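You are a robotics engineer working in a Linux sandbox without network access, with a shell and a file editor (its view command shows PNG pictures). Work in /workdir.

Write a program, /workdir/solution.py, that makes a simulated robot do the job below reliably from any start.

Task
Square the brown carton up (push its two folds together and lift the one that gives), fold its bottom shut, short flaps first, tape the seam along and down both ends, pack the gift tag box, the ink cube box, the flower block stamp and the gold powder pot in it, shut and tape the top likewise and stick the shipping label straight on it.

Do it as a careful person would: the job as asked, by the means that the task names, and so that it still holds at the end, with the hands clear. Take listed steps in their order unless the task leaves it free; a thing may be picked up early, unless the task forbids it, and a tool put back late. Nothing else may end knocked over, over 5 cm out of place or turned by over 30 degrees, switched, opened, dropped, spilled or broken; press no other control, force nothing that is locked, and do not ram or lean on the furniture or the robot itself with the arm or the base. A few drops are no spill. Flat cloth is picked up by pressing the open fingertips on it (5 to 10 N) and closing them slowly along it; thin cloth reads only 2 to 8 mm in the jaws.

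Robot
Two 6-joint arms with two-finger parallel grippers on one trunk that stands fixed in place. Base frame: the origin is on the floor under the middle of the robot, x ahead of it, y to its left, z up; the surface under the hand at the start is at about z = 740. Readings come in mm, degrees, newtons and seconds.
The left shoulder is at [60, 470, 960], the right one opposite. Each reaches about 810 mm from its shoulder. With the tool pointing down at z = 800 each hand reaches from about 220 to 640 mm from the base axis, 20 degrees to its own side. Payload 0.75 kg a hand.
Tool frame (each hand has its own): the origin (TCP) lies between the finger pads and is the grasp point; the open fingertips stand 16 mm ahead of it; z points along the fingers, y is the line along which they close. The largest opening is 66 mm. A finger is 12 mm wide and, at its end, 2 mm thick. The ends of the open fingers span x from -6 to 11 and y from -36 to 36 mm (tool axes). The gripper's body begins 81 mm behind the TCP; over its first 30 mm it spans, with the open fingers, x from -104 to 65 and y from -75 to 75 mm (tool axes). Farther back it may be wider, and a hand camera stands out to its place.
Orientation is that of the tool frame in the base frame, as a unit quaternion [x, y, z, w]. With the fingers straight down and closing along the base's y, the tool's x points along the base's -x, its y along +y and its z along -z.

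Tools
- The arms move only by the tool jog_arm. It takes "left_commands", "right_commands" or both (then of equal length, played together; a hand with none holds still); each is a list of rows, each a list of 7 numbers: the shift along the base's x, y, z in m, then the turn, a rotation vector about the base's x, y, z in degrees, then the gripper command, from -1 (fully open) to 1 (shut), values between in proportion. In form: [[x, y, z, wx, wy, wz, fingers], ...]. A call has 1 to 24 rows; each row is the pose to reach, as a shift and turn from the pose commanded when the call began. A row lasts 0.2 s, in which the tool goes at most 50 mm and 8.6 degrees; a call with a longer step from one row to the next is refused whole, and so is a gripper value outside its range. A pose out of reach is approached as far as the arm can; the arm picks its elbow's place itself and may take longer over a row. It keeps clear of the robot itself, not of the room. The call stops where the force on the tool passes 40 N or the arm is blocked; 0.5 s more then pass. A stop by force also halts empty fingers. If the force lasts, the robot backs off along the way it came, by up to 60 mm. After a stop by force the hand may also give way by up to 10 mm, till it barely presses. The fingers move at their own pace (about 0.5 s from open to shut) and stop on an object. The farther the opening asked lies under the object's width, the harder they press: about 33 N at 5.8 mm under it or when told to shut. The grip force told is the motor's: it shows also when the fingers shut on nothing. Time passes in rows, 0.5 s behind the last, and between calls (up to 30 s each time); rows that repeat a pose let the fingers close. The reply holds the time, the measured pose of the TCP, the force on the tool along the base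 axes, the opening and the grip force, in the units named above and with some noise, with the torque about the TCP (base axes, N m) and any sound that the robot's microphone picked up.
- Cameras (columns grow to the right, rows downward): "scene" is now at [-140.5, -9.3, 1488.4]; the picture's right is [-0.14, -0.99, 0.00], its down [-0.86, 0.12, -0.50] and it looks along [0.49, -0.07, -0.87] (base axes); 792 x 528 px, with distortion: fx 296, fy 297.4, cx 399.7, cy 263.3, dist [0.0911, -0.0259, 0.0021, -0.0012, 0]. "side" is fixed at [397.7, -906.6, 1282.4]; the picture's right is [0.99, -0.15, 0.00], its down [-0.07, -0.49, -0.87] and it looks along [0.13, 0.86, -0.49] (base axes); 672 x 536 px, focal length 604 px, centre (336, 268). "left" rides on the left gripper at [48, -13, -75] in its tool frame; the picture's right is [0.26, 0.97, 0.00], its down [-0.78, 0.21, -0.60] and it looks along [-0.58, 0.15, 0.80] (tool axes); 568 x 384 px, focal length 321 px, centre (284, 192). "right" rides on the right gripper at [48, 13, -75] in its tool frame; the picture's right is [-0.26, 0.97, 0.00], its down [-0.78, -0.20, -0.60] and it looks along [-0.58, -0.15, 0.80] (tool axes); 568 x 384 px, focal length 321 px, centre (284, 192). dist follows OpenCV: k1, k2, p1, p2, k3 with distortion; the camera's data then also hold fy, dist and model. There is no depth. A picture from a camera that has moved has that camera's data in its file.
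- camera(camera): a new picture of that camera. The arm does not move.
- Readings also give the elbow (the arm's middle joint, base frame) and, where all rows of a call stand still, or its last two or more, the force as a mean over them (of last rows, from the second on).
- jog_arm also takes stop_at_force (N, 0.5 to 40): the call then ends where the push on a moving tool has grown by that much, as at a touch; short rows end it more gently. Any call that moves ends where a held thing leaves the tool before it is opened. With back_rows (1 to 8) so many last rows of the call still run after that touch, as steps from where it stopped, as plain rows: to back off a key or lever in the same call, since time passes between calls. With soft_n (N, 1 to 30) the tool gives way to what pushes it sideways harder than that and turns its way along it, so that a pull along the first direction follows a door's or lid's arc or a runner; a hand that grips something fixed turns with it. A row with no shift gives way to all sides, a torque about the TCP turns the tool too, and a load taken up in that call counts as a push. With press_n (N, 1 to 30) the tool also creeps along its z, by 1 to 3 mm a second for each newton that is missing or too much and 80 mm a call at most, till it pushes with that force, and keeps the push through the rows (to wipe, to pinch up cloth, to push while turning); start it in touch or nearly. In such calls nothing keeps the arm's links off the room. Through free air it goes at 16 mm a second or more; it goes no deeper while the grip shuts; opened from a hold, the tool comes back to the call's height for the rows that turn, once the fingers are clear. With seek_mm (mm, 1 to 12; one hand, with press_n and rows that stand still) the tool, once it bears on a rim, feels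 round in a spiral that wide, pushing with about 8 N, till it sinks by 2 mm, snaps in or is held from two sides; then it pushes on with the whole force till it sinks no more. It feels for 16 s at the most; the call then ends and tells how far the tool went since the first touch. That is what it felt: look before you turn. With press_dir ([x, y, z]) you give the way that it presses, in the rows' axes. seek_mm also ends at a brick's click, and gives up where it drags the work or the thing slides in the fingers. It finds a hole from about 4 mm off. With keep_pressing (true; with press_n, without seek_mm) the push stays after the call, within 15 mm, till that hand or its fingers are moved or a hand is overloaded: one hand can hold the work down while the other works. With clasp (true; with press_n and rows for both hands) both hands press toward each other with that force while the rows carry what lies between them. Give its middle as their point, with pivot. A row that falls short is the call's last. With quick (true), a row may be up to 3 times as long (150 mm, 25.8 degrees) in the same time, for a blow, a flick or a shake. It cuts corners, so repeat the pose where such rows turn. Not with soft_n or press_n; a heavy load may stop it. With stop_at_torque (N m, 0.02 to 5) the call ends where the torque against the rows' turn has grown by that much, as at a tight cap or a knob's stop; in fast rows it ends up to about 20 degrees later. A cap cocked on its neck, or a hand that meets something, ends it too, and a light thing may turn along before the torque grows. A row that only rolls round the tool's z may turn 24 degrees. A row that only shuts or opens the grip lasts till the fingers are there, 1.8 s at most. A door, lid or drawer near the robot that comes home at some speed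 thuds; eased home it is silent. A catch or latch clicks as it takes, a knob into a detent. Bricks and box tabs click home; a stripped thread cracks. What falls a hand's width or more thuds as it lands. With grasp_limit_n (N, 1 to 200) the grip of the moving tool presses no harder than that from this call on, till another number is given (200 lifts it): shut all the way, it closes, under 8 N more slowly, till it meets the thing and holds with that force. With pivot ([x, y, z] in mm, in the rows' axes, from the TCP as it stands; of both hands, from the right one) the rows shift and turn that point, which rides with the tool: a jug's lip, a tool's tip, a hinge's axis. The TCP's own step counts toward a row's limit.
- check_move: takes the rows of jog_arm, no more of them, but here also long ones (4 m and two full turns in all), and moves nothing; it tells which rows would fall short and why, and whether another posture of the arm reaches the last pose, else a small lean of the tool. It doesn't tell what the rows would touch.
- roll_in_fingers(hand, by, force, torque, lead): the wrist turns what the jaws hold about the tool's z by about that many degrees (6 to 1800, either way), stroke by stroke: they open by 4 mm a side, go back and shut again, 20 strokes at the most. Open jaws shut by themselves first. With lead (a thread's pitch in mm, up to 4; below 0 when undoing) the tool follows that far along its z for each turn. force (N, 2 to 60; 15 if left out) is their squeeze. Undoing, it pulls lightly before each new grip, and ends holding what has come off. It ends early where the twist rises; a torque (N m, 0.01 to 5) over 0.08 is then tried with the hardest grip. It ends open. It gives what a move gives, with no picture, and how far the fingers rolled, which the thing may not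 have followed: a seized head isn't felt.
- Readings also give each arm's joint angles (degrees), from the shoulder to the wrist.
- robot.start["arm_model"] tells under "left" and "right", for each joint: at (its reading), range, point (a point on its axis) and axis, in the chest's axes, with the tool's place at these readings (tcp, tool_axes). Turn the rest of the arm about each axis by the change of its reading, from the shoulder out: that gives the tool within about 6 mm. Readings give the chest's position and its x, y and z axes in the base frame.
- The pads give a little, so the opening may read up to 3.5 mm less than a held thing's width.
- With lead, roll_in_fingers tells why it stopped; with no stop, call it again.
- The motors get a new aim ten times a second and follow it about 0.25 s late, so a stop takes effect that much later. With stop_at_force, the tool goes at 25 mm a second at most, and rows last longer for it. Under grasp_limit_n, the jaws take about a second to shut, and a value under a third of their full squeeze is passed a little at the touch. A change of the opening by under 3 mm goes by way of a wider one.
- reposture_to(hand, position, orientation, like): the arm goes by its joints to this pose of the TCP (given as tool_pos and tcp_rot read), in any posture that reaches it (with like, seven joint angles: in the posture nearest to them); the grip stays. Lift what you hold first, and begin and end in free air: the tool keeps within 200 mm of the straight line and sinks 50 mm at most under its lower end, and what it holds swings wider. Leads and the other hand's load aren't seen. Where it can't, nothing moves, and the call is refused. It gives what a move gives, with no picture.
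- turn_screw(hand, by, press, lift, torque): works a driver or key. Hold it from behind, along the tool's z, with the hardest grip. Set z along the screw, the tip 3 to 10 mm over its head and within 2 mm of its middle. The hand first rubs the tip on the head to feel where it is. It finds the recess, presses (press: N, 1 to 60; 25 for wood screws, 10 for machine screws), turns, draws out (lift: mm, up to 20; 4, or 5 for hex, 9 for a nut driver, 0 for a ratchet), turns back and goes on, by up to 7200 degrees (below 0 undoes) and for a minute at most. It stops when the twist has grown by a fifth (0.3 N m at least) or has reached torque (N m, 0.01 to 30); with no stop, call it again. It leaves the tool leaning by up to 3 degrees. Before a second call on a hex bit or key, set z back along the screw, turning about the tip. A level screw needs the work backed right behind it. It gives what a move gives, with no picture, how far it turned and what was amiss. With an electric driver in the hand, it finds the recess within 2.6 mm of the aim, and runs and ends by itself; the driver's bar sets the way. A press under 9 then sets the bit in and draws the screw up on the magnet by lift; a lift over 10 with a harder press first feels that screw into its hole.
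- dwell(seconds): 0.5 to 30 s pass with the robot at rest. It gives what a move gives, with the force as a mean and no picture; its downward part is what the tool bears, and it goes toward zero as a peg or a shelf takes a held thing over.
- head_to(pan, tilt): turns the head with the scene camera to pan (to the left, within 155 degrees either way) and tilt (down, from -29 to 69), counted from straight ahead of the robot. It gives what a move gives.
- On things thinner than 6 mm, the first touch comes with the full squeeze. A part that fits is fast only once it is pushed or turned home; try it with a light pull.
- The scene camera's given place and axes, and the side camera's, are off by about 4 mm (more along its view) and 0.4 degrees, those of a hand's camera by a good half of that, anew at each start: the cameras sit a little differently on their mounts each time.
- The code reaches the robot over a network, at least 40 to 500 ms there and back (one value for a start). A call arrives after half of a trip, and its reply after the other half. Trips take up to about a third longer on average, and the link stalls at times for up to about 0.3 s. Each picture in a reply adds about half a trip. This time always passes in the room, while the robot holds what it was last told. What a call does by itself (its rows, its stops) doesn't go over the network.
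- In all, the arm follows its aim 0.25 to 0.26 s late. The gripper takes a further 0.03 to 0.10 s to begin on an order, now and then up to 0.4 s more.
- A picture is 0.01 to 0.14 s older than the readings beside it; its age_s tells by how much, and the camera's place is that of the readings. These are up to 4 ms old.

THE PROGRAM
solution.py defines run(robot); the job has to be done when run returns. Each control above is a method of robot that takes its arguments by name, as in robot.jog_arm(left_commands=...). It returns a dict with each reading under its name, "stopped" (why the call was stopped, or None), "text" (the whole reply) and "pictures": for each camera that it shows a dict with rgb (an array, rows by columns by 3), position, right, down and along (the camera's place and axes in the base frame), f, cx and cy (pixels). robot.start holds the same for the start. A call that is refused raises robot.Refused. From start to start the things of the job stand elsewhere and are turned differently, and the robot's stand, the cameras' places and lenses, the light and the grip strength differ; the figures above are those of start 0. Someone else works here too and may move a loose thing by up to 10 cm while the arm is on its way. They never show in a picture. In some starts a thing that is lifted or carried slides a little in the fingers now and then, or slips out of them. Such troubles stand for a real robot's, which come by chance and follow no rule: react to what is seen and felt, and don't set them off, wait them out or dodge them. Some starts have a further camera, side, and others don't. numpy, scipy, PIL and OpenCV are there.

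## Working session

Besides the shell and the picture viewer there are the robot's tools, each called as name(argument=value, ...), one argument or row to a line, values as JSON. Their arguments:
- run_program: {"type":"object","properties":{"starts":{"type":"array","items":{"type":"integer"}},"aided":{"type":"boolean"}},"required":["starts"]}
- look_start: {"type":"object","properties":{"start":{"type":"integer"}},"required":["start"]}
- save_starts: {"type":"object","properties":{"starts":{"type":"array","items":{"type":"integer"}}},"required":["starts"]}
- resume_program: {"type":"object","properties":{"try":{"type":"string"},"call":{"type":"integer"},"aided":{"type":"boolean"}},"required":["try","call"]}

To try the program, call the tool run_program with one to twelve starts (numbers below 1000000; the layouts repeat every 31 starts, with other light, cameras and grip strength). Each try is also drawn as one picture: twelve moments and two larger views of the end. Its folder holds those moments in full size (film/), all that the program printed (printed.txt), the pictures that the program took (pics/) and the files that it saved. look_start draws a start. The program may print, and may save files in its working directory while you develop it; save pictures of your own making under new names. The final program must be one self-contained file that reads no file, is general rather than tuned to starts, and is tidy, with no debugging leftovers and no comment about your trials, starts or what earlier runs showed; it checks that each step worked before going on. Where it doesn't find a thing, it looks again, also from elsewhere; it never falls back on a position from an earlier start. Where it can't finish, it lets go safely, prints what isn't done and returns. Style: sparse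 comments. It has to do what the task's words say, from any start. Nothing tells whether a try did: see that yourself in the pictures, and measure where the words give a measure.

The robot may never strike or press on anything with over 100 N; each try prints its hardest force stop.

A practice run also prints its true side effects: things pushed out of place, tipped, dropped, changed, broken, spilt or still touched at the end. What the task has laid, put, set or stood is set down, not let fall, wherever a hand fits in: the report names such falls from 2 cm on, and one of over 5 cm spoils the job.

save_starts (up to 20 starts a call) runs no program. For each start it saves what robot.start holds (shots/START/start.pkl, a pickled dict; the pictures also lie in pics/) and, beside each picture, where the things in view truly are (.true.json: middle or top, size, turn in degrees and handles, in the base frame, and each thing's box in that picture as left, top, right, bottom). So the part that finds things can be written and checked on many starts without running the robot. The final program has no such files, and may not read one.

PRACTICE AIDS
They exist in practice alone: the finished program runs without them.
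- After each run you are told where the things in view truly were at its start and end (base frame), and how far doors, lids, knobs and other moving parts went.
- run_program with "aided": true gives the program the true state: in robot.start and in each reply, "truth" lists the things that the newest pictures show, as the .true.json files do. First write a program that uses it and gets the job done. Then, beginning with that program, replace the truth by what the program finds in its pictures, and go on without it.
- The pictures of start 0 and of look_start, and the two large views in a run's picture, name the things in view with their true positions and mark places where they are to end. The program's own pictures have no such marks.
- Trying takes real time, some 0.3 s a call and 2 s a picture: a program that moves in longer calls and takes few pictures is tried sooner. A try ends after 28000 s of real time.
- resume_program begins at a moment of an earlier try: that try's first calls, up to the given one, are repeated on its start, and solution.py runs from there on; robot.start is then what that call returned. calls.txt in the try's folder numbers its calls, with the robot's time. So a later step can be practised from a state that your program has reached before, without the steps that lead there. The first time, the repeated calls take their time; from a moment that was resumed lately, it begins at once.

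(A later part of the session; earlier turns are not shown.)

```bash
cd /workdir; grep -v roller runs/079_start206/log.txt | cut -c1-220
```

```text
[177 432s] hold [-0.  0. -0.] [ 0.   7.1 -0. ] tilt 98.1 98
[182 443s]   text: heard: rip, rip
[183 446s]   text: heard: rip
[184 451s]   text: heard: rip, rip, rip
[189 466s]   text: heard: rip, rip, rip
[192 470s] edge aim [-112.1   -5.5   12.7] 44.0 believed [-128.4  -11.1    0.5] 46.0 F[ 10.4 -11.8  -8.2] be[ 1.9 -4. ]1 true [-128.4  -11.3   -1.8] 46.6 tilt 89 y -12 dy -0 yaw -1 w21.8
[193 475s]   text: heard: rip
[195 475s] wall aim [-113.2   -5.3  -10.3] 29.0 believed [-111.7   -6.3  -15.8] 30.5 F[-5.5 -3.4 -1.5] be[ 1.8 -4.2]1 true [-123.2   -6.7  -31.5] 37.2 tilt 91 y -8 dy -0 yaw -1 w23.3
[196 478s]   text: heard: rip
[198 478s] down aim [-114.1   -5.5  -42.2] 29.0 believed [-112.1   -7.1  -47.4] 30.7 F[-7.7 -1.8 -1.1] be[ 0.9 -4.4]1 true [-124.4   -6.6  -63.6] 37.5 tilt 91 y -9 dy -1 yaw -1 w23.3
[199 482s]   text: heard: snap
[201 482s] cut aim [-117.1   -5.6  -42.2] 52.0 believed [-110.4   -5.2  -41.8] 52.2 F[-16.   11.3  -3.9] be[ 0.9 -4.4]1 true [-128.6   -6.7  -53.1] 59.1 tilt 91 y -8 dy -0 yaw -1 w23.4
[206 491s] away aim [175.9  -2.7  59.8] 82.0 believed [175.6  -2.4  62. ] 81.6 F[ -5.2 -10.8 -10.5] be[ 0.9 -4.4]1 true [163.1  -3.   57.9] 85.0 tilt 90 y -1 dy 1 yaw 5 w22.3
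[207 491s] wall 8 [11 27 41 48 48]
[208 491s] [71.9 48.9 53.9 54.2 48.1 41.2 27.4 11.2]
[209 491s] hold [-0.  0. -0.] [ 0.   1.8 -0. ] tilt 91.9 90
[213 502s]   text: heard: rip
[214 505s]   text: heard: rip
[215 509s]   text: heard: rip, rip, rip
[216 514s]   text: heard: rip, rip
[217 518s]   text: heard: rip
[219 518s] edge aim [-112.8   -5.1   12.7] 44.0 believed [-127.8  -10.9    0.7] 45.5 F[ 9.3 -9.2 -8. ] be[ 1.2 -4.1]0 true [-124.6  -10.7   -4. ] 45.8 tilt 88 y -13 dy -1 yaw -1 w21.8
[220 524s]   text: heard: rip
[222 524s] wall aim [-119.    -0.7  -10.3] 29.0 believed [-115.6   -2.9  -15.2] 30.6 F[-19.6  12.4  -3.1] be[-12.   -4.3]-2 true [-124.3    0.9  -32. ] 37.0 tilt 91 y -6 dy -3 yaw -4 w23.3
[223 527s]   text: heard: rip
[225 527s] down aim [-119.    -0.7  -42.2] 29.0 believed [-115.6   -3.   -48.2] 30.8 F[-10.8   1.3   0.3] be[-12.1  -4.5]-2 true [-123.5    2.   -64.9] 37.0 tilt 91 y -6 dy -3 yaw -4 w23.3
[226 531s]   text: heard: snap
[228 531s] cut aim [-130.    -0.3  -42.2] 52.0 believed [-113.8   -0.4  -40.3] 51.3 F[-12.3  11.4  -2.2] be[-12.1  -4.5]-2 true [-128.3    1.4  -54.4] 57.8 tilt 90 y -5 dy -3 yaw -4 w23.2
[233 540s] away aim [162.8 -10.8  59.7] 82.0 believed [163.1 -11.3  59.6] 81.8 F[ -6.9 -11.6 -12.9] be[-12.1  -4.5]-2 true [148.3 -12.9  52.6] 85.9 tilt 91 y -10 dy 1 yaw 14 w22.6
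[234 540s] wall 8 [ 1  1  2 15 33]
[235 540s] [61.5 57.2 48.9 33.8 15.9  1.7  1.5  2.5]
```

```bash
cd /workdir && cat build.py && wc -l src/*.py && ls runs | tail -20
```

```text
import sys,glob,json,os
# build.py final | exp [run ckpt]   env: LAST, SIDE
src=''.join(open(f).read() for f in sorted(glob.glob('/workdir/src/*.py')))
if sys.argv[1]=='final': out=src.rstrip()+'\n'
else:
    res=None
    if len(sys.argv)>2:
        d=sorted(glob.glob(f'/workdir/runs/{sys.argv[2]}*'))[0]; res=open(f'{d}/ck_{sys.argv[3]}.json').read(); j=json.loads(res)
        print('try',d.split('/')[-1],'call',j['calls'],'t',j['t'],[l.strip() for l in open(d+'/calls.txt') if l.split()[0]==str(j['calls'])])
    exp=open(f'/workdir/dev/{sys.argv[1]}.py').read()
    if sys.argv[1]!='full': exp=open('/workdir/dev/full.py').read()+exp
    exp=exp.replace('%FIRST%',os.environ.get('FIRST','0')).replace('%LAST%',os.environ.get('LAST','99')).replace('%MAXC%',os.environ.get('MAXC','900')).replace('%SIDE%',os.environ.get('SIDE','1'))
    out=src+f'RESUME={res!r}\n'+open('/workdir/dev/devtools.py').read()+exp
    out+='''
_run=run
def run(robot):
    try: _run(robot)
    except Exception as e:
        log('CRASH',repr(e),[f'{f.name}:{f.lineno}' for f in traceback.extract_tb(e.__traceback__)][1:])
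'''
compile(out,'s','exec'); open('/workdir/solution.py','w').write(out)
   444 src/a_core.py
   312 src/b_view.py
   260 src/c_space.py
   157 src/d_match.py
    78 src/e_carton.py
   299 src/f_things.py
   198 src/g_square.py
   206 src/h_close.py
   222 src/i_tape.py
   248 src/j_pack.py
    93 src/k_label.py
   108 src/z_run.py
  2625 total
072_start88
072_start92
073_start48
074_start48
075_start48
076_start200
076_start201
076_start202
076_start203
076_start204
076_start205
076_start206
076_start207
076_start208
076_start209
076_start210
076_start211
077_start206
078_start208
079_start206
```

```bash
cd /workdir && cp -r src dev/src_080 && MAXC=900 SIDE=0 python3 build.py full && cat src/z_run.py && cat src/i_tape.py
```

```text
# ---------------------------------------------------------------- the job

STEPS = [("find the things", survey), ("square the carton", square_carton), ("stand it up", stand_up),
         ("fold the bottom", fold_flaps), ("tape the bottom", tape_seam), ("put the gun back", return_gun),
         ("turn the carton over", turn_over), ("spread the flaps", spread_flaps), ("pack the goods", pack_goods),
         ("fold the top", fold_flaps), ("tape the top", tape_seam), ("put the gun back", return_gun),
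         ("bring the carton to the label", bring_to_labelling), ("peel the label off", peel_label),
         ("stick it on", stick_label)]


def back_off(rig, hand):
    """Takes a hand out of touch. It lets go of the carton, but keeps a loose thing that it still holds."""
    arm = rig[hand]
    arm.halted()
    if arm.held is not None and arm.width < 10:
        thing, lost = arm.held, arm.pose @ arm.hold.inv()
        thing.pose, thing.lost = Pose((*lost.p[:2], thing.z), rz(lost.yaw)), True
        rig.things[thing.name] = arm.release()
    start = arm.target
    ways = [[start + EZ * 90], [start.ahead(-50) + EZ * 50]]
    if arm.cargo is None:
        ways.insert(0, [start.ahead(-50) + EZ * (0 if arm.pinching else 25), start.ahead(-50) + EZ * 40])
        grip = opening(50) if arm.pinching else min(arm.grip, opening(arm.width + 14))
        arm.release()
        rig.jaws(hand, grip)
    for way in ways:
        if follow(hand, arm.goal, [arm.base.inv() @ pose for pose in [start] + way])[1] > 0:
            return rig.go(hand, *way, speed=12)


def recover(rig):
    """After a mishap, takes the hands away and looks where things have got to."""
    for hand in HANDS:
        with contextlib.suppress(Stopped):
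            back_off(rig, hand)
    carton = rig.things.get("carton")
    if isinstance(carton, Carton) and carton.shut() and not carton.taped:
        carton.flaps[BACK, 1] = carton.flaps[FRONT, 1] = 45
    park(rig, *[hand for hand in HANDS if rig[hand].cargo is None])
    if isinstance(carton, Flat):
        carton.angle = max(carton.angle, 6)
        seek(rig, "left", carton, rig.mat.p, 0)
    elif carton is not None:
        find_carton(rig, carton)
    for thing in list(rig.things.values()):
        if isinstance(thing, Thing) and thing.lost:
            find_lost(rig, thing)


def find_carton(rig, box):
    """Where the carton is not near its last place, it is looked for all over the mat."""
    loose = 0 if box.taped else 45
    try:
        track(rig, loose, 35)
    except Failed:
        views, fits = [rig.look("scene")], []
        for place in spots(440, 20, box.pose.p[2], (-90, -45, -135, 0), 190, 130):
            shape = copy.copy(box)
            shape.pose = Pose(place.p, rz(place.yaw - box.pose.yaw) @ box.pose.R)
            fits.append(shape.fit(views, 75, 25, loose // 3))
        box.expected = [max(fits, key=merit)[0]]
        track(rig, loose, 35)


def find_lost(rig, thing):
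    hand = "right" if isinstance(thing, Gun) else "left"
    if isinstance(thing, Good):
        thing.z = TABLE + 4
        thing.pose.p[2] = thing.z
    seek(rig, hand, thing, thing.pose.p, 250)
    thing.lost = False
    if isinstance(thing, Good):
        thing.packed = floor_gap(thing.pose.p[None], rig.things["carton"].pose, BOX_HALF) < 0


def attempt(rig, step, tries=4):
    for count in range(tries):
        try:
            if count:
                recover(rig)
            return step(rig)
        except rig.troubles:
            if count == tries - 1:
                raise


def let_go(rig):
    """Puts back what the hands hold and takes them clear."""
    for hand in HANDS * 2:
        with contextlib.suppress(*rig.troubles):
            back_off(rig, hand)
            if isinstance(rig[hand].held, Gun):
                return_gun(rig)
            elif rig[hand].held is not None:
                put_down(rig, hand, rig[hand].held.pose, OPEN)
            park(rig, hand)
            rig.jaws(hand, OPEN)


def run(robot):
    rig = Rig(robot)
    for i, (_, step) in enumerate(STEPS):
        try:
            attempt(rig, step)
        except rig.troubles as trouble:
            let_go(rig)
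            print(f"Not done, because {trouble}:", ", ".join(name for name, _ in STEPS[i:]))
            return
# ---------------------------------------------------------------- taping

TOP = 46 + CARD
# The roller's way: place along the seam, height over the top, the gun's slope, push along the seam and push up.
UP_THE_WALL = ((122, -52, 82, -16, 0), (122, -10, 82, -16, 0), (119, 4, 82, -13, 0), (112, 12, 82, -9, -4),
               (95, 13, 80, -4, -8))
ALONG = ((-5, 13, 75, -4, -8), (-90, 13, 55, -4, -8))
OVER_THE_EDGE = (-114, 13, 44, -4, -6)
DOWN_THE_WALL = ((-127, 1, 35, 0, -2), (-120, -3, 30, 6, -2), (-115, -10, 29, 13, -2), (-115, -42, 29, 13, -2))
CUT = ((-118, -42, 52, 12, -2), (-118, -42, 62, 12, -2))
AWAY = ((-150, -42, 52, 0, 0), (-155, 60, 60, 0, 0))
WAITING = (175, 60, 82)
WHOLE_WAY = (WAITING, *UP_THE_WALL, *ALONG, OVER_THE_EDGE, *DOWN_THE_WALL, CUT[0], *AWAY)


def rolling(s, z, slope, *_):
    """The gun with its roller in the seam's plane, in the carton's frame."""
    R = ry(slope) @ rx(90)
    return Pose(vec(s, 0, TOP + z) - R @ Gun.ROLLER, R)


def on_back_flap(z):
    return tip_at((0, 58, z), aim(-58, 33))


def hooking(U, s, far):
    """The left hand's tips reach over the carton and pull its front wall, at s, towards its middle."""
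    touch = vec(s, -WIDTH - 7, 34)
    end = touch + unit([-s, WIDTH + 7, 0]) * far
    way = (touch + (0, -22, 32), touch + (0, -22, 0), touch, end, end + (0, -20, 0), end + (0, -20, 45))
    return [U @ tip_at(p, aim(-28, 45)) for p in way]


def carry_gun(rig, hold):
    """hold is the hand's pose in the gun's frame."""
    arm, gun = rig["right"], hold.inv()
    arm.load, arm.contact = (0.4, gun(110, 10, 0)), gun(Gun.ROLLER)
    arm.cargo = np.c_[gun(Gun.BALLS[:, :3]), Gun.BALLS[:, 3]]
    arm.hold = hold


def take_gun(rig):
    """Grips the gun's handle close to the roll; the caller lifts it."""
    gun, arm = rig.things["tape gun"], rig["right"]

    def rate(hold):
        yield ease(rig, "right", [gun.pose @ hold + EZ * 60, gun.pose @ hold], clear=5, without=(gun.name,), width=44)

    def plan():
        options = [Pose((57, 0, -1), ry(-lean) @ aim(180)) for lean in (45, 40, 35, 30)]
        arm.hold = choose(options, rate, "to take the tape gun")
        return [arm.hold + EZ * 60, arm.hold]

    _, grip = close_in(rig, "right", gun, plan, opening(44))
    rig.go("right", grip + EZ * 38)
    rig.settle("right")
    rig.go("right", grip, speed=10)
    rig.jaws("right", SHUT, 4)
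    require(14 < arm.width < 28, "the tape gun was not gripped")
    carry_gun(rig, Pose(gun.pose.local(arm.pose.p) * vec(1, 0, 1), arm.hold.R))
    arm.held, gun.home = rig.things.pop("tape gun"), gun.home or gun.pose


def check_hold(rig):
    """The gun may have turned or slid between the pads: its hold is fitted to a picture."""
    arm = rig["right"]
    require(arm.width > 10, "the tape gun slipped out")
    gun, pad = arm.pose @ arm.hold.inv(), Pose(arm.hold.p, np.eye(3))
    part = Part([arm.held.wires_in_hand() - pad.p],
                blocks=[(pad.inv() @ pose, half) for pose, half in arm.held.solids()[:5]])
    edges = Edges(rig.look("scene"), gun(110, 0, 0), 200, None)
    pose, _, quality, _ = match([edges], gun @ pad, [part], 10, 24, gun.R @ rx(90))
    if quality > 0.5:
        slid = pose.p - arm.pose.p
        pose.p = arm.pose.p + slid * ramp(np.linalg.norm(slid), 6, 12)
        carry_gun(rig, pad @ pose.inv() @ arm.pose)


def taping_site(rig):
    """A place for the carton where the right arm is strong enough for the gun."""
    box, feet, arm = rig.things["carton"], footprints(rig), rig["right"]

    def rate(U):
        yield floor_gap(feet, U, BOX_HALF) / 20
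        yield (115 - overhang(rig, U, BOX_HALF)) / 70
        yield ease(rig, "right", [U @ rolling(s, -52, 82) @ arm.hold for s in (145, 122)], arm.load, 12.4, 4)
        yield ease(rig, "right", [U @ rolling(*p) @ arm.hold for p in WHOLE_WAY], arm.load, 13.6, 4)
        yield ease(rig, "left", [U @ over_seam(125), U @ over_seam(53)])
        yield ease(rig, "left", [U @ on_back_flap(85).ahead(-20), U @ on_back_flap(51)])
        yield ease(rig, "left", hooking(U, 0, 85), strain=13.6)
        yield dragging_slant(rig, box.pose, U, 45)[0] / 0.7

    return choose(spots(425, -115, box.pose.p[2], (-35, -45, -25, -55), 100), rate, "to tape the carton")


def drag_to_site(rig):
    box = rig.things["carton"]
    if box.shut():
        rig.go("left", box.pose @ over_seam(125, -12), speed=12)
        box.flaps[BACK, 1] = box.flaps[FRONT, 1] = 45
        track(rig, 21)
    far, angle = box.pose.apart(box.site)
    if far > 15 or angle > 6:
        drag(rig, box.site)


def lay_tape(rig):
    """The left hand holds the flaps down while the gun goes up one end, along the seam and down the other."""
    box, arm = rig.things["carton"], rig["right"]
    travel(rig, "left", box.pose @ over_seam(125), box.pose @ over_seam(53), grip=OPEN, margin=15)
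    U = track(rig, 15).pose
    rig.go("left", U @ over_seam(120))
    rig.settle("left", within=1)
    rig.go("left", U @ over_seam(80), push=-EZ * 5, speed=10)
    U = press_shut(rig, U)

    def roll(*way, **options):
        rig.heard = ""
        rig.move(*[{"right": (U @ rolling(*p) @ arm.hold, None, U.R[:, 0] * p[3] + EZ * p[4])} for p in way], **options)
        return rig.heard

    for deeper in (0, 3, 6):
        check_hold(rig)
        roll((150, 20, 82, 0, 0), (145, -52, 82, 0, 0))
        rig.settle("right")
        roll((125, -52, 82, 0, 0), speed=4)
        start = [(s - deeper, z, slope, push - deeper, 0) for s, z, slope, push, _ in UP_THE_WALL[:2]]
        if "rip" in roll(*start, speed=4):
            break
        roll((150, -10, 82, 0, 0), (*WAITING, 0, 0))
    else:
        raise Failed("the tape did not take")
    roll(*UP_THE_WALL[2:], speed=4)
    roll(ALONG[0], speed=7)
    rig.go("left", rig["left"].target + EZ * 40, speed=10)
    travel(rig, "left", U @ on_back_flap(85).ahead(-20), U @ on_back_flap(51), grip=SHUT, margin=15)
    rig.go("left", U @ on_back_flap(70))
    rig.go("left", U @ on_back_flap(51), push=-EZ * 18, speed=6)
    roll(ALONG[1], speed=7)
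    level = arm.pose(arm.contact)[2]
    for further in range(0, 25, 8):
        roll(OVER_THE_EDGE - vec(further, 0, 0, 0, 0), speed=4)
        if arm.pose(arm.contact)[2] < level - 7:
            break
    shifts = (-further, -further / 2, box.firmer, box.firmer)
    roll(*[(s + shift, *rest) for (s, *rest), shift in zip(DOWN_THE_WALL, shifts)], speed=4)
    for cut in CUT:
        if "snap" in roll(cut, speed=5, spin=3):
            break
    roll(AWAY[0], speed=5)
    roll(AWAY[1])
    rig.go("left", rig["left"].target + EZ * 50)
    travel(rig, "right", Pose((480, -340, 900), rz(-20)) @ rolling(0, -TOP, 60) @ arm.hold)


def tape_tint(view, face, places):
    """For the places in sight along a face's middle line: how much more orange it is than the card beside it."""
    r, _, b = cv2.split(view.smooth + 3)
    across = np.arange(-60, 61, 2.0)
    orange = view.sample(np.where(view.brown > 0.6, np.log(r / b), np.nan).astype(np.float32),
                         grid(face, places, across))
    gain = []
    for row in orange:
        strip, card = (row[part & np.isfinite(row)] for part in (np.abs(across) < 13, np.abs(across) > 34))
        if len(strip) > 4 and len(card) > 8:
            gain.append(np.median(strip) - np.median(card))
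    return np.array(gain)


def tape_seam(rig):
    box, arm = rig.things["carton"], rig["right"]
    if arm.held is None:
        take_gun(rig)
        box.site = box.pose if box.taped else taping_site(rig)
        rig.go("right", arm.target + EZ * 110, speed=15)
    travel(rig, "right", *[box.site @ rolling(*p) @ arm.hold for p in WHOLE_WAY])
    if not box.taped:
        drag_to_site(rig)
    lay_tape(rig)
    view, U = rig.look("scene"), track(rig).pose
    seam = tape_tint(view, U + EZ * TOP, np.arange(-95, 91, 5.0)) > 0.2
    end = tape_tint(view, U @ Pose((-BOX_HALF[0], 0, TOP), ry(90)), np.arange(14, 31, 4.0)) > 0.12
    box.taped, box.firmer = seam.sum() > 16, 0 if end.all() else box.firmer + 4
    require(box.taped and (~seam).sum() < 2, "the tape does not cover the seam")
    require(end.all(), "the tape does not go down the carton's end")


def clear_gun_place(rig, gun):
    """The left hand pulls the carton away from where the gun belongs."""
    box = rig.things["carton"]
    home = np.concatenate([(gun.home @ pose)(rectangle(*half[:2], 0, 12)[:, 0]) for pose, half in gun.solids()])
    for _ in range(6):
        U = box.pose
        if floor_gap(home, U, BOX_HALF) > 18:
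            return
        goal = unit(U.R.T @ vec(440 - U.p[0], 150, 0))
        strokes = []
        for s in sorted((0, 20, 35, 50, 60), key=lambda s: -unit([-s, WIDTH + 7, 0]) @ goal):
            way = U.R @ unit([-s, WIDTH + 7, 0])
            far = next((d for d in range(0, 85, 5) if floor_gap(home, U + way * d, BOX_HALF) > 34), 85)
            strokes.append((hooking(U, s, far), U + way * far))
        poses, end = choose(strokes, lambda stroke: [1.5 * ease(rig, "left", stroke[0], strain=13.6)],
                            "to pull the carton")
        travel(rig, "left", *poses, grip=SHUT, margin=12)
        rig.go("left", *poses[1:], speed=10)
        box.pose = end
        track(rig, reach=35)
    raise Failed("the tape gun's place could not be cleared")


def return_gun(rig):
    arm = rig["right"]
    gun = arm.held or rig.things["tape gun"]
    if arm.held is None and (gun.pose.apart(gun.home)[0] > 25 or gun.pose.apart(gun.home)[1] > 12):
        take_gun(rig)
        rig.go("right", arm.target + EZ * 110, speed=15)
    if arm.held is not None:
        clear_gun_place(rig, gun)
        put_down(rig, "right", gun.home, opening(44))
    gun.home = None
```

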